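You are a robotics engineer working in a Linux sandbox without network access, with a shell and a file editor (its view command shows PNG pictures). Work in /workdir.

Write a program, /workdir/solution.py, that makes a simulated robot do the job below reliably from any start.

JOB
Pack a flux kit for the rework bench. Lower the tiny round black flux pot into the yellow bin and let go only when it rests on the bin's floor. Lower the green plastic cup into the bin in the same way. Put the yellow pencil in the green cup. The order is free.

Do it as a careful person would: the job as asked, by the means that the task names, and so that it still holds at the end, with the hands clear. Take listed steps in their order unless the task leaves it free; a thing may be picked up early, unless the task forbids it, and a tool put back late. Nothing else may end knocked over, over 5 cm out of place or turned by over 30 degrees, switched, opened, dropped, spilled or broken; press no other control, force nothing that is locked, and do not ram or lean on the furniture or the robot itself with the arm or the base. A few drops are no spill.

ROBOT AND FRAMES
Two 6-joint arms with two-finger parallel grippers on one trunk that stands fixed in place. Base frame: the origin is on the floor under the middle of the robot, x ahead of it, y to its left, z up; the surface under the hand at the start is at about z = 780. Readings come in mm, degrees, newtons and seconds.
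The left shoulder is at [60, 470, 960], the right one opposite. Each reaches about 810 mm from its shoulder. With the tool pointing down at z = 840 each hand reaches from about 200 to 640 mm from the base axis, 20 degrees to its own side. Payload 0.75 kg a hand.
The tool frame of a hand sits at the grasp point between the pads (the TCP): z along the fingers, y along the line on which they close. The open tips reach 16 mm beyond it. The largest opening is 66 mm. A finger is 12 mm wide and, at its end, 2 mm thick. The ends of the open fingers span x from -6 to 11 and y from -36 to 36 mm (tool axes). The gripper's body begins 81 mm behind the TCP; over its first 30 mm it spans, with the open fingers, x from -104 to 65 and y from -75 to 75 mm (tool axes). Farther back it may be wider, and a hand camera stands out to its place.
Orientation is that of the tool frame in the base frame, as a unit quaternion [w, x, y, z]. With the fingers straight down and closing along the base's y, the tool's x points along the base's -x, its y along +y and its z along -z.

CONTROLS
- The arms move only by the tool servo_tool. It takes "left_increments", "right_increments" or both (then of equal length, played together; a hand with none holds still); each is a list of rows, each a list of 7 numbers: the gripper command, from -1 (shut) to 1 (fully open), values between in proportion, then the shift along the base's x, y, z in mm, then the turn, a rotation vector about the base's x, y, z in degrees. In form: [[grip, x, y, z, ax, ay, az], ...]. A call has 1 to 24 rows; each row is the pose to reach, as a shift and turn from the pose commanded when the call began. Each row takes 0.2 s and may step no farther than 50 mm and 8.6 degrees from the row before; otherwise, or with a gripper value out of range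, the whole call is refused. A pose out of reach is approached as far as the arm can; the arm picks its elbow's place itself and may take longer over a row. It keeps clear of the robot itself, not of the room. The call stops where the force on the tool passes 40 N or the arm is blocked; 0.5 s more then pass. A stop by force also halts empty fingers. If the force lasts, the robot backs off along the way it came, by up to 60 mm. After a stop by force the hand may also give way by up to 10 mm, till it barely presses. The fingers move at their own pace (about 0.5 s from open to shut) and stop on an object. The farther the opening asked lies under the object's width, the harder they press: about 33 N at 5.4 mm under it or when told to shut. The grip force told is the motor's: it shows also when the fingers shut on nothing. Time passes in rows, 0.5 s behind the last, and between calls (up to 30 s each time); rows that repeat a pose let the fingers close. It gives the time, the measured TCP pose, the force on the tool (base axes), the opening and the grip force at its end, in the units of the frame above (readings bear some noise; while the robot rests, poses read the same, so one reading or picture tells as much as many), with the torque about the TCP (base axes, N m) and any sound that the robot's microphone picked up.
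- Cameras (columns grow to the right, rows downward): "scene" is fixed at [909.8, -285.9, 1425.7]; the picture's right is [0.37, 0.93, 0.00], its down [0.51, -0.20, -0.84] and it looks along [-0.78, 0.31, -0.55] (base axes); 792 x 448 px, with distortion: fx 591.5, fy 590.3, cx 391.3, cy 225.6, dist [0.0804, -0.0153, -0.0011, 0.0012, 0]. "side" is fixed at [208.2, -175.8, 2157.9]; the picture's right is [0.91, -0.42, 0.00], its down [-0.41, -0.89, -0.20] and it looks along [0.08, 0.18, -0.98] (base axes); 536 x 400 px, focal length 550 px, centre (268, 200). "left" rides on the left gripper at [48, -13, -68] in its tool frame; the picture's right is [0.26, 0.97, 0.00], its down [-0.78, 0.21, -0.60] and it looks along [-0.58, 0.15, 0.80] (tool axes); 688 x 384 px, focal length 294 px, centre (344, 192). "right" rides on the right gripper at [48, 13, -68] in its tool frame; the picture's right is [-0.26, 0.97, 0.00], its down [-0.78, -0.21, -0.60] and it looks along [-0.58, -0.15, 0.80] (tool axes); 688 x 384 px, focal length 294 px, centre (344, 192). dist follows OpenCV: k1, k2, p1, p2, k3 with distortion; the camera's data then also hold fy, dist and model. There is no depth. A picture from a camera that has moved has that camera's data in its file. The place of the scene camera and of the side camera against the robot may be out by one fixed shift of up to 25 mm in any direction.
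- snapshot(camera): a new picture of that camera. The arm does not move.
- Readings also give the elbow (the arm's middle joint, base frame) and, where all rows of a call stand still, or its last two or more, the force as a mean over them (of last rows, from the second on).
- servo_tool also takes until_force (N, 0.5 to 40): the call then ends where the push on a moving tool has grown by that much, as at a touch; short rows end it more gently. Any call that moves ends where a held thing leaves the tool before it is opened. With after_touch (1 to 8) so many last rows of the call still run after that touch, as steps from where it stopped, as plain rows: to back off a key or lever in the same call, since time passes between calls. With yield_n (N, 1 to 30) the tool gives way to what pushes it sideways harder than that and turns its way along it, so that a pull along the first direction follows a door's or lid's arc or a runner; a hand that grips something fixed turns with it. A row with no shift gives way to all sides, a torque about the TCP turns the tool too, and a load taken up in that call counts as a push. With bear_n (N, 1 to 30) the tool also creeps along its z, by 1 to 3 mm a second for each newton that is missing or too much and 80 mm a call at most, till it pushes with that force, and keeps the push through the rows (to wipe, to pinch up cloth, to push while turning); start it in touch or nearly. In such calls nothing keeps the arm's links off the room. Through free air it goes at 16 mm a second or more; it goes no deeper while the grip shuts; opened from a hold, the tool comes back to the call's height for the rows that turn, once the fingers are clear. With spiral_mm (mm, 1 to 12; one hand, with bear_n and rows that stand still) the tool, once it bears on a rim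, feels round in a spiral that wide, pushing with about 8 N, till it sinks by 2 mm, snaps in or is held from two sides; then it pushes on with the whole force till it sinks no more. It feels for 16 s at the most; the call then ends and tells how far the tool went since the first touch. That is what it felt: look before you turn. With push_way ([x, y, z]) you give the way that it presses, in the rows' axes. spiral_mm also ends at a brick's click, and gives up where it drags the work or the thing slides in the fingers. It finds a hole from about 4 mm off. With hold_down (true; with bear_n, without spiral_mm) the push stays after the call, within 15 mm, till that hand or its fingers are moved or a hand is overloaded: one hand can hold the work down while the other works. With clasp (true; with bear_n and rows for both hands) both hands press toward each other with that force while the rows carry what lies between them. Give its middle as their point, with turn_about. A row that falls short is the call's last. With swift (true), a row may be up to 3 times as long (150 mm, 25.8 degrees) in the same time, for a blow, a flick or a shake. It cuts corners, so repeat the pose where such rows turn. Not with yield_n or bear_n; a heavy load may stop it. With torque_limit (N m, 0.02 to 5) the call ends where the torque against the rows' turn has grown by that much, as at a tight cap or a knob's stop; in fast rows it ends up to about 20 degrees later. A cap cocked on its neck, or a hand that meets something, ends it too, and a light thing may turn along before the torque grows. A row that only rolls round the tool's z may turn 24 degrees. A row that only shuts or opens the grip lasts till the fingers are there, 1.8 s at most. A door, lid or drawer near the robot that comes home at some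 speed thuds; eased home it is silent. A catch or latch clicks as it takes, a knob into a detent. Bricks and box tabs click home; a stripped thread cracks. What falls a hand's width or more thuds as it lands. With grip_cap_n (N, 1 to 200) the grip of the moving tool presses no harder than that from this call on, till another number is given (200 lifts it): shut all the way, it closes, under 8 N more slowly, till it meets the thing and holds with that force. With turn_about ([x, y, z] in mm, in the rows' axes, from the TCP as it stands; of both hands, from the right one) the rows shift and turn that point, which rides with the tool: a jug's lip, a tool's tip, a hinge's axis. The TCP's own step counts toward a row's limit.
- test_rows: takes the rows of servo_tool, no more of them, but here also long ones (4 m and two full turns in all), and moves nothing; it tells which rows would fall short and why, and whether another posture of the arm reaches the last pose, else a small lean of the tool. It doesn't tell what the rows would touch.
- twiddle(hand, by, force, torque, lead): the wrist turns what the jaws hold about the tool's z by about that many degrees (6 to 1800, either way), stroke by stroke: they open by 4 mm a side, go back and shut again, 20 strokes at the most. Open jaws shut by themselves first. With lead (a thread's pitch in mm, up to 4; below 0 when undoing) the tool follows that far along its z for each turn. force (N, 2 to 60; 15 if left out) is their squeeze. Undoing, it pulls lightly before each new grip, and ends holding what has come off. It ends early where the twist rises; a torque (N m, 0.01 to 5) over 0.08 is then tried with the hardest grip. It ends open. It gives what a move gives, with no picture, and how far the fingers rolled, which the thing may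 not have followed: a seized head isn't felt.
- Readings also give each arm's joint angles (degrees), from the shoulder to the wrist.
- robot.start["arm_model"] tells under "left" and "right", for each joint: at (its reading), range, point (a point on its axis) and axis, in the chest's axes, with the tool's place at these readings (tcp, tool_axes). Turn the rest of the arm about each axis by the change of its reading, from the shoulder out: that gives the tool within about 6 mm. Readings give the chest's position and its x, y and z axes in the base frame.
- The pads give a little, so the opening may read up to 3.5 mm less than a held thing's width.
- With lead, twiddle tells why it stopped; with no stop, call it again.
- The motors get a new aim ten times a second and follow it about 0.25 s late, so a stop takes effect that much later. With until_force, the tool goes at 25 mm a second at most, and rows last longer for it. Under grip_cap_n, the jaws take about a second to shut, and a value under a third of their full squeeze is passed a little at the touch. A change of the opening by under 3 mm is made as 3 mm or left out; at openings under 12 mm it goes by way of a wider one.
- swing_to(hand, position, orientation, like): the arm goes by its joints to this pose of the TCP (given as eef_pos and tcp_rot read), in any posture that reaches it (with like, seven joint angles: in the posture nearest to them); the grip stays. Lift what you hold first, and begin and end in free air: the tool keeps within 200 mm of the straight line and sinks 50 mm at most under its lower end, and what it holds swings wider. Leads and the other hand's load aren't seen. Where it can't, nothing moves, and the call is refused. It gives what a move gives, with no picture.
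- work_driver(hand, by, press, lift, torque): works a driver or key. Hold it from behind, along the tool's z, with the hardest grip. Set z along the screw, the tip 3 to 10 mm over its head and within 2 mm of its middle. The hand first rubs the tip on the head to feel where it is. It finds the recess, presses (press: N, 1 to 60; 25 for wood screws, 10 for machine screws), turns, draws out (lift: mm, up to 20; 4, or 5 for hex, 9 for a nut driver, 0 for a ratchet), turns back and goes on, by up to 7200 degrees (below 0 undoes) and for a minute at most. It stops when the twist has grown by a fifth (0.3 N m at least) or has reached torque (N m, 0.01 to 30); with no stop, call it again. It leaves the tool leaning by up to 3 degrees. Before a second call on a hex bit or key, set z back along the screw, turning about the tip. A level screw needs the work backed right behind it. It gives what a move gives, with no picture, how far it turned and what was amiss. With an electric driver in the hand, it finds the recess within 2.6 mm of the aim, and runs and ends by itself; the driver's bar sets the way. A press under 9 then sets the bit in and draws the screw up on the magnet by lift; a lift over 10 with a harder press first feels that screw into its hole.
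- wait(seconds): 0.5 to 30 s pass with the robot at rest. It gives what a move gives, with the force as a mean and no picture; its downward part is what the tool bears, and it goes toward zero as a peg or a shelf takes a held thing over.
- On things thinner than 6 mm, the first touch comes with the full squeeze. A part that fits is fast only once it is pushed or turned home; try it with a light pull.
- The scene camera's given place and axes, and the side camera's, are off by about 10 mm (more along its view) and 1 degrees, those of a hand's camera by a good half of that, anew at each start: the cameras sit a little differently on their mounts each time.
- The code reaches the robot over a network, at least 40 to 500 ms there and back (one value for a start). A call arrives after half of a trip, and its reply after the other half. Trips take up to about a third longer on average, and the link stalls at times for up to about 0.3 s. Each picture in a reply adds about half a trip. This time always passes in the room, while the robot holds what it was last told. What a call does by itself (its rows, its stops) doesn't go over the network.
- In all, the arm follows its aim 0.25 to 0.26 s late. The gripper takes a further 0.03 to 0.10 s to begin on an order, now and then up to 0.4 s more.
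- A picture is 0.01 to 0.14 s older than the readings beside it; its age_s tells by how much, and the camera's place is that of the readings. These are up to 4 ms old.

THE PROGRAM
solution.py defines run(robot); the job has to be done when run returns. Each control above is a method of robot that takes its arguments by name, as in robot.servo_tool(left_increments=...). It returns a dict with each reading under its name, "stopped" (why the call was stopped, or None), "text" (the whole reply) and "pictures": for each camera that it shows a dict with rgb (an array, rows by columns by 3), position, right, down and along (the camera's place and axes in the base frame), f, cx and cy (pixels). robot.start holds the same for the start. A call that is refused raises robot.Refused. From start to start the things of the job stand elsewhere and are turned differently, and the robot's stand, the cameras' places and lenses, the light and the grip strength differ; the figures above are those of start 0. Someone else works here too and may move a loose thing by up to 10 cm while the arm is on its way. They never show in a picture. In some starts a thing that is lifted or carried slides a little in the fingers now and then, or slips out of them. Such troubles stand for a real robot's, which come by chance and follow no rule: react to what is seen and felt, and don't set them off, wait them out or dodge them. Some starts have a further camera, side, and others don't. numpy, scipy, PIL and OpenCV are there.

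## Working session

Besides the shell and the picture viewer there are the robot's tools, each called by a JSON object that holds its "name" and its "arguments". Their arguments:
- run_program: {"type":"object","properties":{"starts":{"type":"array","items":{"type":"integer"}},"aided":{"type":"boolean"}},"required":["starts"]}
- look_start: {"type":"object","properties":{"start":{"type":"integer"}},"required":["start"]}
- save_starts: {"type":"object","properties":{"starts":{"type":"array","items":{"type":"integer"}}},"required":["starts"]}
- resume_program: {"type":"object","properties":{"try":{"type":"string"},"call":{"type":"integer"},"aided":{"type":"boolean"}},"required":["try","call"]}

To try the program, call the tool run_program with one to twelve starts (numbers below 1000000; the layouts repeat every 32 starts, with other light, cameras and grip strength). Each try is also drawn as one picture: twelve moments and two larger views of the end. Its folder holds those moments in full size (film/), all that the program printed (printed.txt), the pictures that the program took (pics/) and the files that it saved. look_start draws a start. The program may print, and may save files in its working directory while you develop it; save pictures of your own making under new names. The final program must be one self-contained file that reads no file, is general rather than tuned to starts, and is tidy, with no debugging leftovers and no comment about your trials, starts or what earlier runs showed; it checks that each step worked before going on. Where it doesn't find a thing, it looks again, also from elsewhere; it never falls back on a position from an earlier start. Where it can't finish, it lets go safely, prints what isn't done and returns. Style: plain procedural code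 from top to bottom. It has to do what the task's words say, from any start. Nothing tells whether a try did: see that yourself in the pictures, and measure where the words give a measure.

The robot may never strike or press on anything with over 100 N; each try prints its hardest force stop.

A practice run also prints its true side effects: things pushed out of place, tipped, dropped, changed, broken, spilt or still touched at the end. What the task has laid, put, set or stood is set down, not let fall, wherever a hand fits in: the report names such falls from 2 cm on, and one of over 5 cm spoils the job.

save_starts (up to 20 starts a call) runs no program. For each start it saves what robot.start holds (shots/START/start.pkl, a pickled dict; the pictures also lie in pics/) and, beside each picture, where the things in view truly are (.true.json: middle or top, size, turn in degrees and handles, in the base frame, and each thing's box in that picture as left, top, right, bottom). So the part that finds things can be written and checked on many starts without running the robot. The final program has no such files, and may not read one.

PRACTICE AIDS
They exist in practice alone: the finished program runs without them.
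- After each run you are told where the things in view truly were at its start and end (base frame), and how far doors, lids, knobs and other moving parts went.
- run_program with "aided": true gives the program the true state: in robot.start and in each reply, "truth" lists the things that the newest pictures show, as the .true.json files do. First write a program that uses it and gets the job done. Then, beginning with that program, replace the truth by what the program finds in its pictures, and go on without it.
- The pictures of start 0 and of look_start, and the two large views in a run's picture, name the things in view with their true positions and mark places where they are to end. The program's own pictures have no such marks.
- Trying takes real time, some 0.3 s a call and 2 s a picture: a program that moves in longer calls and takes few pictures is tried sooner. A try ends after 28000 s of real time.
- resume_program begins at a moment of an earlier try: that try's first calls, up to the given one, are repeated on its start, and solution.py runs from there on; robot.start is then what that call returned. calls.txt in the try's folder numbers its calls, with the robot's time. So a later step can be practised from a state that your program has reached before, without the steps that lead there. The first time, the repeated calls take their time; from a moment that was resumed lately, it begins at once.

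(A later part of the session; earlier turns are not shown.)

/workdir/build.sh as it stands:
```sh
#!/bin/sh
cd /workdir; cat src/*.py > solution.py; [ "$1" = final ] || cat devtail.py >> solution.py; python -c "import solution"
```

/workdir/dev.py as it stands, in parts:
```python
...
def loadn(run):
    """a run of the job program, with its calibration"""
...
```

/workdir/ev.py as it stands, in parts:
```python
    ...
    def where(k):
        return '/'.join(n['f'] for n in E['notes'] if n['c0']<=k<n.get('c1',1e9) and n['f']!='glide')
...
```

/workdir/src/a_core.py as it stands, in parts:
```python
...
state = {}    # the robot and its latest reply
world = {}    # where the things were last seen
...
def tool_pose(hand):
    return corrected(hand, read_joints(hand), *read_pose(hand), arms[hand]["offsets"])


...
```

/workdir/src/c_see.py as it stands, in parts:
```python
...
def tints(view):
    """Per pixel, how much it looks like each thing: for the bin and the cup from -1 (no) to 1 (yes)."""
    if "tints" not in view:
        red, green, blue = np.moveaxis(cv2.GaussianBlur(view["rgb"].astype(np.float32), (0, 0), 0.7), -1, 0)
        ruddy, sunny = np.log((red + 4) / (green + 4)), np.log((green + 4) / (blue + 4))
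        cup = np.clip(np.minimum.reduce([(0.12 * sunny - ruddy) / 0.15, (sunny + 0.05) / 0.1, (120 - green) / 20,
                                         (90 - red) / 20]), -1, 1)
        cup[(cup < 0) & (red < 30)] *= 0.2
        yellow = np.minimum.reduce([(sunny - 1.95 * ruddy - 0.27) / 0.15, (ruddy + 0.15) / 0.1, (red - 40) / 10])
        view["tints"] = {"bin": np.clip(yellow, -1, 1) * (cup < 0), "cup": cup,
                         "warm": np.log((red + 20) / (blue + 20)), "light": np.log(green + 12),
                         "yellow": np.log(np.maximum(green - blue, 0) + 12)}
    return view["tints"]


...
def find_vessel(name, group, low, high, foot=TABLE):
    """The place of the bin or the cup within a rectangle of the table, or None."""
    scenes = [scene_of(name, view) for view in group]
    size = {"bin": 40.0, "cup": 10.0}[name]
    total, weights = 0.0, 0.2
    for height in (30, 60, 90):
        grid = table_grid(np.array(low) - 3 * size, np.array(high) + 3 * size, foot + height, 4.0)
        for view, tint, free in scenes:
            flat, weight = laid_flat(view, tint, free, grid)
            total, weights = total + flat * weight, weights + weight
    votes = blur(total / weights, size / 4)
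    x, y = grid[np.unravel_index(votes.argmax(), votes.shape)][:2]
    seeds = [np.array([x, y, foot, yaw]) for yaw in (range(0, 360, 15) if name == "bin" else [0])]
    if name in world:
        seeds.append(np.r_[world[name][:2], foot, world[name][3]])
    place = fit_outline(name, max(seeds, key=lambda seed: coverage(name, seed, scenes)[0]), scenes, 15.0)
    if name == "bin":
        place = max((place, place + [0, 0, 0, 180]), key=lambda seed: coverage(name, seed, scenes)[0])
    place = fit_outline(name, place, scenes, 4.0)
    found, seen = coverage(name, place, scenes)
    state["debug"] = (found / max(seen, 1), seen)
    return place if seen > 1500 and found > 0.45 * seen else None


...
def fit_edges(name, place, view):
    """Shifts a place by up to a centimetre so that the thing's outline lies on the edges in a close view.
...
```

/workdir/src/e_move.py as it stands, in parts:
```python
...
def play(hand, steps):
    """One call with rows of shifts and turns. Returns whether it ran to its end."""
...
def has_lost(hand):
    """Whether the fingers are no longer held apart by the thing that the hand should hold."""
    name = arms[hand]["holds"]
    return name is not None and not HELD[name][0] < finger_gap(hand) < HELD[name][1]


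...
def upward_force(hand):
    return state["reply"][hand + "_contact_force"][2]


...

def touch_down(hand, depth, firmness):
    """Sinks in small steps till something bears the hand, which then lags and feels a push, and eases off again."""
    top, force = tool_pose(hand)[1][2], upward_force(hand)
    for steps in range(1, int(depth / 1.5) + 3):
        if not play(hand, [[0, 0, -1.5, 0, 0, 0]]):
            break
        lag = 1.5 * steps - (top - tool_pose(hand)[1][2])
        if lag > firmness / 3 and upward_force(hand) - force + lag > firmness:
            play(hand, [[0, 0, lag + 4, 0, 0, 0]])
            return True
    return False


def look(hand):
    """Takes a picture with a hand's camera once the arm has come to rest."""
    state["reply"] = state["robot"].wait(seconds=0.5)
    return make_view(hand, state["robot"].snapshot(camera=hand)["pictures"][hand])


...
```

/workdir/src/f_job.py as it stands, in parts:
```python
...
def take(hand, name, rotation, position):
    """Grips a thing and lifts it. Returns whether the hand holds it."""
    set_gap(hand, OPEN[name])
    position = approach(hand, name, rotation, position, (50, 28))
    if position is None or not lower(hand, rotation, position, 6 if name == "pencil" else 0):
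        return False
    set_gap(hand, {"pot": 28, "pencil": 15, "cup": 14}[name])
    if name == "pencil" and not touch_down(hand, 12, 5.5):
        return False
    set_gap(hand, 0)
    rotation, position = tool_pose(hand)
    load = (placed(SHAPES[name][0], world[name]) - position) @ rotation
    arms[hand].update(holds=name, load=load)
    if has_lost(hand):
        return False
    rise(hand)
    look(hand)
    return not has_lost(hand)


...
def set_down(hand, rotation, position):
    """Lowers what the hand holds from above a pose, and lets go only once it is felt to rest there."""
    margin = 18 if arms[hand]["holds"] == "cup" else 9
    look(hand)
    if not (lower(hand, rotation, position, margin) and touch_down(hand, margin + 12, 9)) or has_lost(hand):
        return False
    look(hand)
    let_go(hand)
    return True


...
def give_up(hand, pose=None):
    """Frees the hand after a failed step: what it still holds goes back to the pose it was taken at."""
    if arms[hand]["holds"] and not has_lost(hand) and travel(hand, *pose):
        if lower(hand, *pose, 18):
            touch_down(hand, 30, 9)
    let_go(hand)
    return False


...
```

```bash
cd /workdir && python - <<'E'
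import re
s=open('src/e_move.py').read()
a=s.index('def touch_down');b=s.index('def look(hand)')
s=s[:a]+'''def touch_down(hand, depth, push, ease=0.0):
    """Sinks in small steps till something bears the hand: it then stays behind and feels a push beyond the joints'
    friction. Takes back the steps that it stayed behind, and by ease more. Returns whether it came to rest so."""
    heights = [tool_pose(hand)[1][2]]
    while heights[0] - heights[-1] < depth and len(heights) < depth + 8:
        if not play(hand, [[0, 0, -1.5, 0, 0, 0]]) or has_lost(hand):
            break
        heights.append(tool_pose(hand)[1][2])
        sunk = heights[-4:][0] - heights[-1]
        if len(heights) > 3 and sunk < 2.5 and upward_force(hand) - 2 * sunk > push:
            play(hand, [[0, 0, 4.5 - sunk + ease, 0, 0, 0]])
            return True
    return False


'''+s[b:]
open('src/e_move.py','w').write(s)
s=open('src/f_job.py').read()
s=s.replace('touch_down(hand, 12, 5.5)','touch_down(hand, 12, 6.5, 4)')
open('src/f_job.py','w').write(s)
s=open('src/c_see.py').read()
s=s.replace("(0.12 * sunny - ruddy) / 0.15, (sunny + 0.05) / 0.1, (120 - green) / 20,\n                                         (90 - red) / 20]","(np.where(red < 50, 0.25, 0.12) * sunny - ruddy) / 0.15, (sunny + 0.05) / 0.1,\n                                         (120 - green) / 20, (90 - red) / 20]")
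s=s.replace("return place if seen > 1500 and found > 0.45 * seen else None","return place if seen > 1500 and found > 0.3 * seen else None")
open('src/c_see.py','w').write(s)
E
python td.py -p '010_*' '008_*' | grep -A2 " pencil" | grep -v '^--' | head -70; cat > t22.py <<'E'
from dev import *
for run in ('010_start12','010_start0','008_start7'):
    L,E=loadn(run)
    for v in views:
        t=v['truth'].get('plastic cup')
        if not t or v['gap']<60 or v['call']<57: continue
        c=np.array(t['centre'],float)
        if np.linalg.norm(v['pose'][1]-c)>300 or c[2]<835: continue
        p=find_vessel('cup',[v],c[:2]-140,c[:2]+140);d=state['debug']
        if p is None: print(run,v['call'],None,d);continue
        p[2]=784;world['cup']=p;q=fit_edges('cup',p,v)
        print(run,v['call'],(p[:2]-c[:2]).round(),round(d[0],2),state['debug'])
E
python t22.py
```

```text
008_start10 right pencil 104 at [ 327. -138.  809.] q [ 54.  39.  83.  -6.  78. 160.] F0 [ -9. -12.   3.]
   dz  -1.1  -1.8  -3.0  -3.6  -3.7  -3.3  -3.2  -3.2
   Fz   4.2   4.0   4.3   5.8   9.0  -0.8  -0.3   0.7
008_start10 left pencil 152 at [393. 280. 800.] q [  13.   45.   88.   32.   89. -147.] F0 [-11.   3.   4.]
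   dz  -0.0   0.0   0.8   0.7   0.6
   Fz   7.9  10.0   3.1   1.4   1.7
008_start3 left pencil 144 at [319. 379. 801.] q [  -4.   30.  122.   36.   69. -157.] F0 [-7.  0.  5.]
   dz  -1.3  -3.0  -3.8  -3.9  -3.7  -3.3  -3.3
   Fz   5.8   5.9   7.9  12.5  -2.0   0.7  -0.8
008_start4 left pencil 142 at [348. 336. 801.] q [   4.   15.  152.  121.   38. -161.] F0 [-1.  1.  4.]
   dz  -1.3  -1.6  -1.8  -1.4  -1.4
   Fz   5.5  12.0  -8.1   0.1   0.1
008_start5 left pencil 143 at [288. 291. 796.] q [ 39.  34. 104.  -3.  82.  -4.] F0 [-2.  1.  4.]
   dz  -0.1  -0.9  -1.6  -0.9  -0.9  -0.8
   Fz   3.8   5.3   7.6  -1.5  -0.5   0.3
008_start7 left pencil 144 at [491. 303. 800.] q [   9.   48.   75.   32.   81. -131.] F0 [-6.  1.  5.]
   dz  -0.1  -0.5  -0.5  -0.4  -0.5  -0.5
   Fz   3.8   7.8   8.9   2.3   1.8   2.9
008_start9 left pencil 141 at [334. 255. 800.] q [  13.   28.  126.   63.   56. -145.] F0 [-5.  1.  4.]
   dz  -0.6  -1.9  -1.9  -1.9  -1.8  -1.8
   Fz   5.4   7.5  11.9  -0.5  -0.3  -0.4
010_start0 left pencil 148 at [257. 331. 802.] q [ 36.   4. 143.  -2.  34. -51.] F0 [-4.  3.  4.]
   dz  -1.1  -1.9  -3.6  -5.3  -5.9  -5.9  -5.6  -5.6 160.3 162.4
   Fz   6.5   7.3   7.5   7.1   9.3  18.2  -7.2  -1.3  -8.3  -7.4
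010_start0 left pencil 171 at [294. 338. 804.] q [  30.    7.  138.   -1.   36. -112.] F0 [ 1. -2.  7.]
   dz  -2.0  -2.9  -4.7  -7.0  -7.9  -8.5  -8.9  -8.8  -8.7  -8.6  -8.7
   Fz   6.7   6.1   7.3   6.5   6.8   8.9  14.0  20.0  -3.7  -2.6  -2.7
010_start0 left pencil 211 at [318. 363. 801.] q [   2.   33.  114.   30.   78. -160.] F0 [-6.  1.  4.]
   dz  -0.7  -1.9  -3.7  -3.9  -3.5  -3.4 160.0 161.1
   Fz   5.4   5.8   6.5   9.2  -2.6   0.5  -7.9  -8.6
010_start10 left pencil 152 at [396. 278. 802.] q [  13.   45.   88.   32.   90. -148.] F0 [-5.  2.  4.]
   dz  -0.8  -1.2  -2.8  -2.8  -2.9  -1.8 158.0 158.9
   Fz   5.6   5.5   7.1   9.2  -0.6   0.3  -8.7  -7.9
010_start12 left pencil 151 at [365. 255. 802.] q [ 57.  24. 134. -91.  49. 153.] F0 [-2.  0.  5.]
   dz  -0.7  -1.5  -3.6  -4.7  -4.7  -4.9  -4.9 159.0 160.1
   Fz   6.2   5.7   6.9   9.0  11.6  -2.9   0.1  -8.6  -8.4
010_start5 left pencil 172 at [271. 249. 800.] q [ 46.  13. 130.  -1.  38.  -9.] F0 [-4.  2.  4.]
   dz  -0.7  -2.3  -2.9  -2.9  -2.9  -3.1 161.3 162.1
   Fz   5.1   7.0   9.8  12.4  -4.6  -1.1  -9.1  -8.6
010_start5 left pencil 193 at [332. 262. 804.] q [ 37.  17. 122.  -1.  42.  76.] F0 [1. 0. 6.]
   dz  -1.7  -3.2  -4.5  -6.0  -7.2  -7.3  -7.3  -7.3  -7.2  -7.2
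   Fz   6.0   6.2   6.8   6.5   8.9  13.7  18.4   0.8   0.1   0.9
010_start5 left pencil 235 at [358. 287. 802.] q [  11.   38.  102.   36.   80. -151.] F0 [-5.  2.  5.]
   dz  -1.9  -2.8  -3.2  -3.3  -3.3  -3.3 158.8 159.5
   Fz   5.4   6.1   8.0  12.3   2.0   0.8  -8.1  -9.7
010_start12 299 [13. -1.] 0.51 (np.float32(0.93418074), 0.5150096127292785, array([-0.4,  0. ,  0. ,  0. ]))
010_start12 304 [11. -1.] 0.67 (np.float32(0.9069297), 0.668170577900202, array([0.5, 0.7, 0. , 0. ]))
010_start12 308 [12. -1.] 0.55 (np.float32(0.9203429), 0.5447643632526046, array([-0.4,  0.6,  0. ,  0. ]))
010_start12 311 [13. -1.] 0.54 (np.float32(0.9383792), 0.5493155001265941, array([-0.3,  0. ,  0. ,  0. ]))
010_start12 316 [11. -1.] 0.67 (np.float32(0.91378534), 0.6690902511480934, array([0.5, 0.6, 0. , 0. ]))
010_start12 320 [12. -2.] 0.55 (np.float32(0.92034465), 0.5495010648416577, array([-0.4,  0.6,  0. ,  0. ]))
010_start12 335 None (0.9602821912653378, 303.0)
010_start12 341 [11. -2.] 0.66 (np.float32(0.917591), 0.6616616311125948, array([0.7, 1. , 0. , 0. ]))
010_start12 344 None (0.0, 0.0)
010_start12 347 [15.  1.] 0.9 (np.float32(0.7177571), 0.9010683717831638, array([-1.9, -0.2,  0. ,  0. ]))
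010_start12 380 [11. -0.] 0.71 (np.float32(0.930484), 0.7128804626345209, array([ 0.9, -0.3,  0. ,  0. ]))
010_start12 437 [10. -1.] 0.74 (np.float32(0.93926626), 0.7417979192560683, array([0.4, 0. , 0. , 0. ]))
010_start12 442 [11. -1.] 0.67 (np.float32(0.929195), 0.6658683327648802, array([ 0.3, -0.4,  0. ,  0. ]))
010_start12 445 [12. -2.] 0.46 (np.float32(0.9147645), 0.45713827301486754, array([-0.1,  0. ,  0. ,  0. ]))
010_start12 449 [10. -1.] 0.77 (np.float32(0.93918383), 0.7658882198695315, array([0.7, 0. , 0. , 0. ]))
010_start12 509 [11. -1.] 0.74 (np.float32(0.9387668), 0.7410235254243304, array([0.4, 0. , 0. , 0. ]))
010_start12 514 [11. -1.] 0.68 (np.float32(0.92981154), 0.6723665980550686, array([ 0. , -0.4,  0. ,  0. ]))
010_start12 519 [11. -1.] 0.76 (np.float32(0.93883884), 0.7545930491499925, array([ 0.3, -0.3,  0. ,  0. ]))
010_start12 524 [12. -1.] 0.65 (np.float32(0.9308127), 0.6503498145444804, array([ 0. , -0.4,  0. ,  0. ]))
010_start12 527 [12. -1.] 0.46 (np.float32(0.91533136), 0.4629734001672297, array([-0.4,  0. ,  0. ,  0. ]))
010_start0 295 [2. 2.] 0.86 (np.float32(0.9334785), 0.8561800308651677, array([ 0. , -0.7,  0. ,  0. ]))
010_start0 298 [3. 3.] 0.85 (np.float32(0.9328801), 0.847077489004841, array([ 0. , -0.4,  0. ,  0. ]))
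008_start7 241 [3. 5.] 0.85 (np.float32(0.939198), 0.8489245480210859, array([-0.6, -0.4,  0. ,  0. ]))
```

```bash
cd /workdir && python - <<'E'
s=open('src/e_move.py').read()
a=s.index('def touch_down');b=s.index('def look(hand)')
s=s[:a]+'''def touch_down(hand, depth, ease=0.0):
    """Sinks in small steps till something bears the hand: it then stays behind and feels a push beyond the joints'
    friction. Takes back the steps that it stayed behind, and by ease more. Returns whether it came to rest so."""
    heights = [tool_pose(hand)[1][2]]
    while heights[0] - heights[-1] < depth and len(heights) < depth + 8:
        if not play(hand, [[0, 0, -1.5, 0, 0, 0]]) or has_lost(hand):
            break
        heights.append(tool_pose(hand)[1][2])
        sunk = heights[-4:][0] - heights[-1]
        if len(heights) > 3 and upward_force(hand) - 1.5 * sunk > 8.7:
            play(hand, [[0, 0, 4.5 - sunk + ease, 0, 0, 0]])
            return True
    return False


'''+s[b:]
open('src/e_move.py','w').write(s)
s=open('src/f_job.py').read()
s=s.replace('touch_down(hand, 12, 6.5, 4)','touch_down(hand, 12, 4)').replace('touch_down(hand, margin + 12, 9)','touch_down(hand, margin + 12)').replace('touch_down(hand, 30, 9)','touch_down(hand, 30)')
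open('src/f_job.py','w').write(s)
E
./build.sh
```

```text
(no output)
```

{"name": "run_program", "arguments": {"starts": [1,2,3,4,6,7,8,9,11,13,14,15], "aided": true}}

```text
start 1: the program ran to its end; ended at 346 s after 246 calls; force stops 0; side effects: none; picture: runs/011_start1/film.png
truly, at the start (base frame, mm): flux pot middle [505.0, -410.0, 789.0], turned 106.0 degrees; parts bin middle [372.0, -121.0, 843.0], turned -140.0 degrees; plastic cup middle [389.0, 97.0, 833.0], turned 180.0 degrees; pencil middle [355.0, 288.0, 784.0], turned -123.0 degrees; glue box middle [370.0, -418.0, 789.0], turned -90.0 degrees
truly, at the end (base frame, mm): flux pot middle [400.0, -102.0, 793.0], turned 110.0 degrees; parts bin middle [372.0, -121.0, 843.0], turned -140.0 degrees; plastic cup middle [421.0, -155.0, 837.0], turned 153.0 degrees; pencil middle [420.0, -156.0, 824.0], turned 25.0 degrees; glue box middle [370.0, -418.0, 789.0], turned -90.0 degrees; circuit board middle [585.0, -455.0, 790.0], turned -55.0 degrees; open watch head middle [585.0, -455.0, 789.0], turned -90.0 degrees; case back middle [580.0, -520.0, 785.0], turned -90.0 degrees
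truly, parts that move: top gift box lid turns from 0 (shut) to 150 (open) degrees: -0 at the start, -0 to -0 on the way, -0 at the end; test jig power switch slides from 0 (shut) to 12 (open) mm: 0 at the start, 0 to 0 on the way, 0 at the end; middle gift box lid turns from 0 (shut) to 150 (open) degrees: -0 at the start, -0 to -0 on the way, -0 at the end; bottom gift box lid turns from 0 (shut) to 150 (open) degrees: -0 at the start, -0 to -0 on the way, -0 at the end; test jig test button slides from 0 (shut) to 2 (open) mm: -0 at the start, -0 to -0 on the way, -0 at the end; test jig erase button slides from 0 (shut) to 2 (open) mm: -0 at the start, -0 to -0 on the way, -0 at the end; test jig flash button slides from 0 (shut) to 2 (open) mm: -0 at the start, -0 to -0 on the way, -0 at the end; test jig clamp turns from 0 (shut) to 100 (open) degrees: -0 at the start, -0 to -0 on the way, -0 at the end
end True

start 2: the program ran to its end; ended at 392 s after 253 calls; force stops 0; side effects: none; picture: runs/011_start2/film.png
truly, at the start (base frame, mm): flux pot middle [331.0, -246.0, 789.0], turned 135.0 degrees; parts bin middle [366.0, -83.0, 843.0], turned 107.0 degrees; plastic cup middle [406.0, 77.0, 833.0], turned -1.0 degrees; pencil middle [378.0, 248.0, 784.0], turned -94.0 degrees; glue box middle [370.0, -418.0, 789.0], turned -90.0 degrees
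truly, at the end (base frame, mm): flux pot middle [372.0, -119.0, 793.0], turned -87.0 degrees; parts bin middle [366.0, -83.0, 843.0], turned 107.0 degrees; plastic cup middle [414.0, -77.0, 837.0], turned -2.0 degrees; pencil middle [417.0, -81.0, 824.0], turned 35.0 degrees; glue box middle [370.0, -418.0, 789.0], turned -90.0 degrees
truly, parts that move: test jig power switch slides from 0 (shut) to 12 (open) mm: 0 at the start, 0 to 0 on the way, 0 at the end; top gift box lid turns from 0 (shut) to 150 (open) degrees: -0 at the start, -0 to -0 on the way, -0 at the end; bottom gift box lid turns from 0 (shut) to 150 (open) degrees: -0 at the start, -0 to -0 on the way, -0 at the end; test jig test button slides from 0 (shut) to 2 (open) mm: -0 at the start, -0 to -0 on the way, -0 at the end; test jig erase button slides from 0 (shut) to 2 (open) mm: -0 at the start, -0 to -0 on the way, -0 at the end; test jig flash button slides from 0 (shut) to 2 (open) mm: -0 at the start, -0 to -0 on the way, -0 at the end; test jig clamp turns from 0 (shut) to 100 (open) degrees: -0 at the start, -0 to -0 on the way, -0 at the end; charger power switch slides from 0 (shut) to 12 (open) mm: 0 at the start, 0 to 0 on the way, 0 at the end
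end True

start 3: the program ran to its end; ended at 434 s after 254 calls; force stops 0; side effects: none; picture: runs/011_start3/film.png
truly, at the start (base frame, mm): flux pot middle [320.0, -306.0, 789.0], turned 156.0 degrees; parts bin middle [415.0, -122.0, 843.0], turned 159.0 degrees; plastic cup middle [438.0, 100.0, 833.0], turned 49.0 degrees; pencil middle [303.0, 350.0, 784.0], turned 57.0 degrees; glue box middle [370.0, -418.0, 789.0], turned -90.0 degrees; test jig power switch middle [595.0, 391.0, 827.0], slid to 0.0 (shut 0.0, open 12.0)
truly, at the end (base frame, mm): flux pot middle [443.0, -140.0, 793.0], turned 10.0 degrees; parts bin middle [415.0, -122.0, 843.0], turned 159.0 degrees; plastic cup middle [438.0, -79.0, 837.0], turned 94.0 degrees; pencil middle [446.0, -87.0, 829.0], turned -29.0 degrees; glue box middle [370.0, -418.0, 789.0], turned -90.0 degrees; test jig power switch middle [595.0, 391.0, 827.0], slid to 0.0 (shut 0.0, open 12.0)
truly, parts that move: test jig power switch slides from 0 (shut) to 12 (open) mm: 0 at the start, 0 to 0 on the way, 0 at the end; top gift box lid turns from 0 (shut) to 150 (open) degrees: -0 at the start, -0 to -0 on the way, -0 at the end; bottom gift box lid turns from 0 (shut) to 150 (open) degrees: -0 at the start, -0 to -0 on the way, -0 at the end; test jig test button slides from 0 (shut) to 2 (open) mm: -0 at the start, -0 to -0 on the way, -0 at the end; test jig erase button slides from 0 (shut) to 2 (open) mm: -0 at the start, -0 to -0 on the way, -0 at the end; test jig flash button slides from 0 (shut) to 2 (open) mm: -0 at the start, -0 to -0 on the way, -0 at the end; test jig clamp turns from 0 (shut) to 100 (open) degrees: -0 at the start, -0 to -0 on the way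, -0 at the end; charger power switch slides from 0 (shut) to 12 (open) mm: 0 at the start, 0 to 0 on the way, 0 at the end
end True

start 4: the program ran to its end; ended at 344 s after 254 calls; force stops 0; side effects: none; picture: runs/011_start4/film.png
truly, at the start (base frame, mm): flux pot middle [361.0, -214.0, 789.0], turned 133.0 degrees; parts bin middle [447.0, -23.0, 843.0], turned -88.0 degrees; plastic cup middle [404.0, 150.0, 833.0], turned -63.0 degrees; pencil middle [369.0, 305.0, 784.0], turned -54.0 degrees; glue box middle [420.0, -368.0, 789.0], turned -90.0 degrees
truly, at the end (base frame, mm): flux pot middle [431.0, 20.0, 793.0], turned 84.0 degrees; parts bin middle [447.0, -23.0, 843.0], turned -88.0 degrees; plastic cup middle [511.0, -37.0, 837.0], turned 0.0 degrees; pencil middle [510.0, -38.0, 824.0], turned -25.0 degrees; glue box middle [420.0, -368.0, 789.0], turned -90.0 degrees
truly, parts that move: top gift box lid turns from 0 (shut) to 150 (open) degrees: -0 at the start, -0 to -0 on the way, -0 at the end; bottom gift box lid turns from 0 (shut) to 150 (open) degrees: -0 at the start, -0 to -0 on the way, -0 at the end; test jig erase button slides from 0 (shut) to 2 (open) mm: -0 at the start, -0 to -0 on the way, -0 at the end; test jig test button slides from 0 (shut) to 2 (open) mm: -0 at the start, -0 to -0 on the way, -0 at the end; test jig flash button slides from 0 (shut) to 2 (open) mm: -0 at the start, -0 to -0 on the way, -0 at the end; test jig clamp turns from 0 (shut) to 100 (open) degrees: -0 at the start, -0 to -0 on the way, -0 at the end; test jig power switch slides from 0 (shut) to 12 (open) mm: 0 at the start, 0 to 0 on the way, 0 at the end; first part of the stud strap turns from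 -40 (shut) to 40 (open) degrees: -0.3 at the start, -0.3 to -0.3 on the way, -0.3 at the end
end True

start 6: the program ran to its end; ended at 456 s after 310 calls; force stops 0; side effects: none; picture: runs/011_start6/film.png
truly, at the start (base frame, mm): flux pot middle [313.0, -256.0, 789.0], turned -45.0 degrees; parts bin middle [304.0, -102.0, 843.0], turned -1.0 degrees; plastic cup middle [292.0, 91.0, 833.0], turned 44.0 degrees; pencil middle [250.0, 331.0, 784.0], turned 112.0 degrees; build list middle [560.0, -57.0, 780.0], its own corners [[518.0, 55.0, 780.0], [489.0, -153.0, 780.0], [603.0, -169.0, 780.0], [632.0, 39.0, 780.0]], 100% lying open; test jig power switch middle [545.0, 341.0, 827.0], slid to 0.0 (shut 0.0, open 12.0); test jig erase button middle [584.0, 291.0, 821.0], slid to -0.0 (shut 0.0, open 2.0)
truly, at the end (base frame, mm): flux pot middle [344.0, -119.0, 793.0], turned -145.0 degrees; parts bin middle [304.0, -102.0, 843.0], turned -1.0 degrees; plastic cup middle [318.0, -63.0, 837.0], turned 117.0 degrees; pencil middle [332.0, -70.0, 830.0], turned -174.0 degrees; glue box middle [320.0, -468.0, 789.0], turned -90.0 degrees; test jig power switch middle [545.0, 341.0, 827.0], slid to 0.0 (shut 0.0, open 12.0); open watch head middle [535.0, -505.0, 789.0], turned -90.0 degrees; open watch head middle [540.0, -450.0, 789.0], turned -90.0 degrees; test jig flash button middle [584.0, 379.0, 821.0], slid to -0.0 (shut 0.0, open 2.0); charger power switch middle [537.0, 649.0, 817.0], slid to 0.0 (shut 0.0, open 12.0); charger middle [565.0, 565.0, 797.0], turned -90.0 degrees; test jig test button middle [584.0, 335.0, 821.0], slid to -0.0 (shut 0.0, open 2.0)
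truly, parts that move: test jig power switch slides from 0 (shut) to 12 (open) mm: 0 at the start, 0 to 0 on the way, 0 at the end; test jig erase button slides from 0 (shut) to 2 (open) mm: -0 at the start, -0 to -0 on the way, -0 at the end; test jig flash button slides from 0 (shut) to 2 (open) mm: -0 at the start, -0 to -0 on the way, -0 at the end; charger power switch slides from 0 (shut) to 12 (open) mm: 0 at the start, 0 to 0 on the way, 0 at the end; top gift box lid turns from 0 (shut) to 150 (open) degrees: -0 at the start, -0 to -0 on the way, -0 at the end; bottom gift box lid turns from 0 (shut) to 150 (open) degrees: -0 at the start, -0 to -0 on the way, -0 at the end; first part of the holed strap turns from -40 (shut) to 40 (open) degrees: 0.3 at the start, 0.3 to 0.3 on the way, 0.3 at the end; first part of the stud strap turns from -40 (shut) to 40 (open) degrees: -0.3 at the start, -0.3 to -0.3 on the way, -0.3 at the end
end True

start 7: the program ran to its end; ended at 402 s after 277 calls; force stops 0; side effects: none; picture: runs/011_start7/film.png
truly, at the start (base frame, mm): flux pot middle [454.0, -302.0, 789.0], turned -141.0 degrees; parts bin middle [409.0, -85.0, 843.0], turned -8.0 degrees; plastic cup middle [358.0, 148.0, 833.0], turned -63.0 degrees; pencil middle [470.0, 269.0, 784.0], turned -128.0 degrees
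truly, at the end (base frame, mm): flux pot middle [434.0, -107.0, 793.0], turned 67.0 degrees; parts bin middle [409.0, -85.0, 843.0], turned -8.0 degrees; plastic cup middle [426.0, -41.0, 837.0], turned -25.0 degrees; pencil middle [415.0, -36.0, 830.0], turned 154.0 degrees; glue box middle [370.0, -418.0, 789.0], turned -90.0 degrees; test jig power switch middle [595.0, 391.0, 827.0], slid to 0.0 (shut 0.0, open 12.0)
truly, parts that move: test jig power switch slides from 0 (shut) to 12 (open) mm: 0 at the start, 0 to 0 on the way, 0 at the end; top gift box lid turns from 0 (shut) to 150 (open) degrees: -0 at the start, -0 to -0 on the way, -0 at the end; middle gift box lid turns from 0 (shut) to 150 (open) degrees: -0 at the start, -0 to -0 on the way, -0 at the end; bottom gift box lid turns from 0 (shut) to 150 (open) degrees: -0 at the start, -0 to -0 on the way, -0 at the end; test jig test button slides from 0 (shut) to 2 (open) mm: -0 at the start, -0 to -0 on the way, -0 at the end; test jig erase button slides from 0 (shut) to 2 (open) mm: -0 at the start, -0 to -0 on the way, -0 at the end; test jig flash button slides from 0 (shut) to 2 (open) mm: -0 at the start, -0 to -0 on the way, -0 at the end; test jig clamp turns from 0 (shut) to 100 (open) degrees: -0 at the start, -0 to -0 on the way, -0 at the end
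end True

start 8: the program ran to its end; ended at 503 s after 349 calls; force stops 0; side effects: none; picture: runs/011_start8/film.png
truly, at the start (base frame, mm): flux pot middle [388.0, -273.0, 789.0], turned 138.0 degrees; parts bin middle [426.0, -96.0, 843.0], turned 170.0 degrees; plastic cup middle [370.0, 156.0, 833.0], turned 65.0 degrees; pencil middle [480.0, 226.0, 784.0], turned -36.0 degrees
truly, at the end (base frame, mm): flux pot middle [469.0, -109.0, 793.0], turned 9.0 degrees; parts bin middle [426.0, -96.0, 843.0], turned 170.0 degrees; plastic cup middle [448.0, -51.0, 837.0], turned 96.0 degrees; pencil middle [446.0, -52.0, 824.0], turned 76.0 degrees; glue box middle [420.0, -418.0, 789.0], turned -90.0 degrees
truly, parts that move: top gift box lid turns from 0 (shut) to 150 (open) degrees: -0 at the start, -0 to -0 on the way, -0 at the end; middle gift box lid turns from 0 (shut) to 150 (open) degrees: -0 at the start, -0 to -0 on the way, -0 at the end; test jig power switch slides from 0 (shut) to 12 (open) mm: 0 at the start, 0 to 0 on the way, 0 at the end; test jig test button slides from 0 (shut) to 2 (open) mm: -0 at the start, -0 to -0 on the way, -0 at the end; test jig erase button slides from 0 (shut) to 2 (open) mm: -0 at the start, -0 to -0 on the way, -0 at the end; test jig flash button slides from 0 (shut) to 2 (open) mm: -0 at the start, -0 to -0 on the way, -0 at the end; test jig clamp turns from 0 (shut) to 100 (open) degrees: -0 at the start, -0 to -0 on the way, -0 at the end; bottom gift box lid turns from 0 (shut) to 150 (open) degrees: -0 at the start, -0 to -0 on the way, -0 at the end
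end True

start 9: the program ran to its end; ended at 433 s after 252 calls; force stops 0; side effects: none; picture: runs/011_start9/film.png
truly, at the start (base frame, mm): flux pot middle [336.0, -320.0, 789.0], turned -13.0 degrees; parts bin middle [372.0, -111.0, 843.0], turned 19.0 degrees; plastic cup middle [464.0, 248.0, 833.0], turned 65.0 degrees; pencil middle [321.0, 217.0, 784.0], turned -108.0 degrees; test jig power switch middle [595.0, 391.0, 827.0], slid to 0.0 (shut 0.0, open 12.0)
truly, at the end (base frame, mm): flux pot middle [407.0, -115.0, 793.0], turned -124.0 degrees; parts bin middle [372.0, -111.0, 843.0], turned 19.0 degrees; plastic cup middle [358.0, -145.0, 837.0], turned 100.0 degrees; pencil middle [358.0, -144.0, 824.0], turned -110.0 degrees; glue box middle [370.0, -418.0, 789.0], turned -90.0 degrees
truly, parts that move: test jig power switch slides from 0 (shut) to 12 (open) mm: 0 at the start, 0 to 0 on the way, 0 at the end; top gift box lid turns from 0 (shut) to 150 (open) degrees: -0 at the start, -0 to -0 on the way, -0 at the end; middle gift box lid turns from 0 (shut) to 150 (open) degrees: -0 at the start, -0 to -0 on the way, -0 at the end; bottom gift box lid turns from 0 (shut) to 150 (open) degrees: -0 at the start, -0 to -0 on the way, -0 at the end; test jig test button slides from 0 (shut) to 2 (open) mm: -0 at the start, -0 to -0 on the way, -0 at the end; test jig erase button slides from 0 (shut) to 2 (open) mm: -0 at the start, -0 to -0 on the way, -0 at the end; test jig clamp turns from 0 (shut) to 100 (open) degrees: -0 at the start, -0 to -0 on the way, -0 at the end; test jig flash button slides from 0 (shut) to 2 (open) mm: -0 at the start, -0 to -0 on the way, -0 at the end
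end True

start 11: the program ran to its end; ended at 459 s after 316 calls; force stops 0; side effects: none; picture: runs/011_start11/film.png
truly, at the start (base frame, mm): flux pot middle [244.0, -286.0, 789.0], turned 100.0 degrees; parts bin middle [331.0, -31.0, 843.0], turned -83.0 degrees; plastic cup middle [351.0, 143.0, 833.0], turned 64.0 degrees; pencil middle [453.0, 235.0, 784.0], turned 42.0 degrees; test jig power switch middle [545.0, 391.0, 827.0], slid to 0.0 (shut 0.0, open 12.0); test jig erase button middle [584.0, 341.0, 821.0], slid to -0.0 (shut 0.0, open 2.0); build list middle [560.0, -7.0, 780.0], its own corners [[518.0, 105.0, 780.0], [489.0, -103.0, 780.0], [603.0, -119.0, 780.0], [632.0, 89.0, 780.0]], 100% lying open; test jig test button middle [584.0, 385.0, 821.0], slid to -0.0 (shut 0.0, open 2.0)
truly, at the end (base frame, mm): flux pot middle [340.0, -65.0, 793.0], turned -153.0 degrees; parts bin middle [331.0, -31.0, 843.0], turned -83.0 degrees; plastic cup middle [274.0, -43.0, 837.0], turned 79.0 degrees; pencil middle [272.0, -40.0, 824.0], turned -139.0 degrees; glue box middle [320.0, -418.0, 789.0], turned -90.0 degrees; circuit board middle [535.0, -455.0, 790.0], turned -55.0 degrees; open watch head middle [535.0, -455.0, 789.0], turned -90.0 degrees; test jig power switch middle [545.0, 391.0, 827.0], slid to 0.0 (shut 0.0, open 12.0); case back middle [530.0, -520.0, 785.0], turned -90.0 degrees; circuit board middle [540.0, -400.0, 790.0], turned -90.0 degrees; open watch head middle [540.0, -400.0, 789.0], turned -90.0 degrees
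truly, parts that move: test jig power switch slides from 0 (shut) to 12 (open) mm: 0 at the start, 0 to 0 on the way, 0 at the end; test jig erase button slides from 0 (shut) to 2 (open) mm: -0 at the start, -0 to -0 on the way, -0 at the end; test jig test button slides from 0 (shut) to 2 (open) mm: -0 at the start, -0 to -0 on the way, -0 at the end; test jig flash button slides from 0 (shut) to 2 (open) mm: -0 at the start, -0 to -0 on the way, -0 at the end; top gift box lid turns from 0 (shut) to 150 (open) degrees: -0 at the start, -0 to -0 on the way, -0 at the end; bottom gift box lid turns from 0 (shut) to 150 (open) degrees: -0 at the start, -0 to -0 on the way, -0 at the end; first part of the holed strap turns from -40 (shut) to 40 (open) degrees: 0.3 at the start, 0.3 to 0.3 on the way, 0.3 at the end; middle gift box lid turns from 0 (shut) to 150 (open) degrees: -0 at the start, -0 to -0 on the way, -0 at the end
end True

start 13: the program ran to its end; ended at 358 s after 253 calls; force stops 0; side effects: none; picture: runs/011_start13/film.png
truly, at the start (base frame, mm): flux pot middle [307.0, -377.0, 789.0], turned 42.0 degrees; parts bin middle [396.0, -128.0, 843.0], turned 37.0 degrees; plastic cup middle [312.0, 181.0, 833.0], turned 136.0 degrees; pencil middle [385.0, 290.0, 784.0], turned -163.0 degrees; glue box middle [370.0, -418.0, 789.0], turned -90.0 degrees
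truly, at the end (base frame, mm): flux pot middle [430.0, -122.0, 793.0], turned -61.0 degrees; parts bin middle [396.0, -128.0, 843.0], turned 37.0 degrees; plastic cup middle [383.0, -88.0, 837.0], turned -158.0 degrees; pencil middle [383.0, -88.0, 824.0], turned -57.0 degrees; glue box middle [370.0, -418.0, 789.0], turned -90.0 degrees; test jig power switch middle [595.0, 391.0, 827.0], slid to 0.0 (shut 0.0, open 12.0)
truly, parts that move: top gift box lid turns from 0 (shut) to 150 (open) degrees: -0 at the start, -0 to -0 on the way, -0 at the end; middle gift box lid turns from 0 (shut) to 150 (open) degrees: -0 at the start, -0 to -0 on the way, -0 at the end; bottom gift box lid turns from 0 (shut) to 150 (open) degrees: -0 at the start, -0 to -0 on the way, -0 at the end; test jig power switch slides from 0 (shut) to 12 (open) mm: 0 at the start, 0 to 0 on the way, 0 at the end; test jig test button slides from 0 (shut) to 2 (open) mm: -0 at the start, -0 to -0 on the way, -0 at the end; test jig erase button slides from 0 (shut) to 2 (open) mm: -0 at the start, -0 to -0 on the way, -0 at the end; test jig flash button slides from 0 (shut) to 2 (open) mm: -0 at the start, -0 to -0 on the way, -0 at the end; test jig clamp turns from 0 (shut) to 100 (open) degrees: -0 at the start, -0 to -0 on the way, -0 at the end
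end True

start 14: the program ran to its end; ended at 466 s after 253 calls; force stops 0; side effects: none; picture: runs/011_start14/film.png
truly, at the start (base frame, mm): flux pot middle [458.0, -173.0, 789.0], turned 33.0 degrees; parts bin middle [366.0, -17.0, 843.0], turned -93.0 degrees; plastic cup middle [392.0, 157.0, 833.0], turned -68.0 degrees; pencil middle [420.0, 385.0, 784.0], turned 99.0 degrees; test jig power switch middle [595.0, 391.0, 827.0], slid to 0.0 (shut 0.0, open 12.0); test jig erase button middle [634.0, 341.0, 821.0], slid to -0.0 (shut 0.0, open 2.0); test jig test button middle [634.0, 385.0, 821.0], slid to -0.0 (shut 0.0, open 2.0); test jig flash button middle [634.0, 429.0, 821.0], slid to -0.0 (shut 0.0, open 2.0)
truly, at the end (base frame, mm): flux pot middle [349.0, -52.0, 793.0], turned -150.0 degrees; parts bin middle [366.0, -17.0, 843.0], turned -93.0 degrees; plastic cup middle [398.0, -8.0, 837.0], turned -16.0 degrees; pencil middle [397.0, -7.0, 824.0], turned -98.0 degrees; glue box middle [370.0, -418.0, 789.0], turned -90.0 degrees; circuit board middle [585.0, -455.0, 790.0], turned -55.0 degrees
truly, parts that move: test jig power switch slides from 0 (shut) to 12 (open) mm: 0 at the start, 0 to 0 on the way, 0 at the end; test jig erase button slides from 0 (shut) to 2 (open) mm: -0 at the start, -0 to -0 on the way, -0 at the end; test jig test button slides from 0 (shut) to 2 (open) mm: -0 at the start, -0 to -0 on the way, -0 at the end; test jig flash button slides from 0 (shut) to 2 (open) mm: -0 at the start, -0 to -0 on the way, -0 at the end; top gift box lid turns from 0 (shut) to 150 (open) degrees: -0 at the start, -0 to -0 on the way, -0 at the end; middle gift box lid turns from 0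 (shut) to 150 (open) degrees: -0 at the start, -0 to -0 on the way, -0 at the end; bottom gift box lid turns from 0 (shut) to 150 (open) degrees: -0 at the start, -0 to -0 on the way, -0 at the end; test jig clamp turns from 0 (shut) to 100 (open) degrees: -0 at the start, -0 to -0 on the way, -0 at the end
end True

start 15: the program ran to its end; ended at 469 s after 325 calls; force stops 0; side effects: none; picture: runs/011_start15/film.png
truly, at the start (base frame, mm): flux pot middle [454.0, -287.0, 789.0], turned 96.0 degrees; parts bin middle [383.0, -145.0, 843.0], turned -95.0 degrees; plastic cup middle [346.0, 133.0, 833.0], turned 130.0 degrees; pencil middle [482.0, 118.0, 784.0], turned -2.0 degrees; glue box middle [370.0, -418.0, 789.0], turned -90.0 degrees
truly, at the end (base frame, mm): flux pot middle [385.0, -194.0, 793.0], turned -110.0 degrees; parts bin middle [383.0, -145.0, 843.0], turned -95.0 degrees; plastic cup middle [425.0, -146.0, 837.0], turned 90.0 degrees; pencil middle [426.0, -146.0, 824.0], turned 167.0 degrees; glue box middle [370.0, -418.0, 789.0], turned -90.0 degrees; test jig power switch middle [595.0, 391.0, 827.0], slid to 0.0 (shut 0.0, open 12.0)
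truly, parts that move: test jig power switch slides from 0 (shut) to 12 (open) mm: 0 at the start, 0 to 0 on the way, 0 at the end; top gift box lid turns from 0 (shut) to 150 (open) degrees: -0 at the start, -0 to -0 on the way, -0 at the end; middle gift box lid turns from 0 (shut) to 150 (open) degrees: -0 at the start, -0 to -0 on the way, -0 at the end; bottom gift box lid turns from 0 (shut) to 150 (open) degrees: -0 at the start, -0 to -0 on the way, -0 at the end; test jig test button slides from 0 (shut) to 2 (open) mm: -0 at the start, -0 to -0 on the way, -0 at the end; test jig erase button slides from 0 (shut) to 2 (open) mm: -0 at the start, -0 to -0 on the way, -0 at the end; test jig flash button slides from 0 (shut) to 2 (open) mm: -0 at the start, -0 to -0 on the way, -0 at the end; test jig clamp turns from 0 (shut) to 100 (open) degrees: -0 at the start, -0 to -0 on the way, -0 at the end
end True
```

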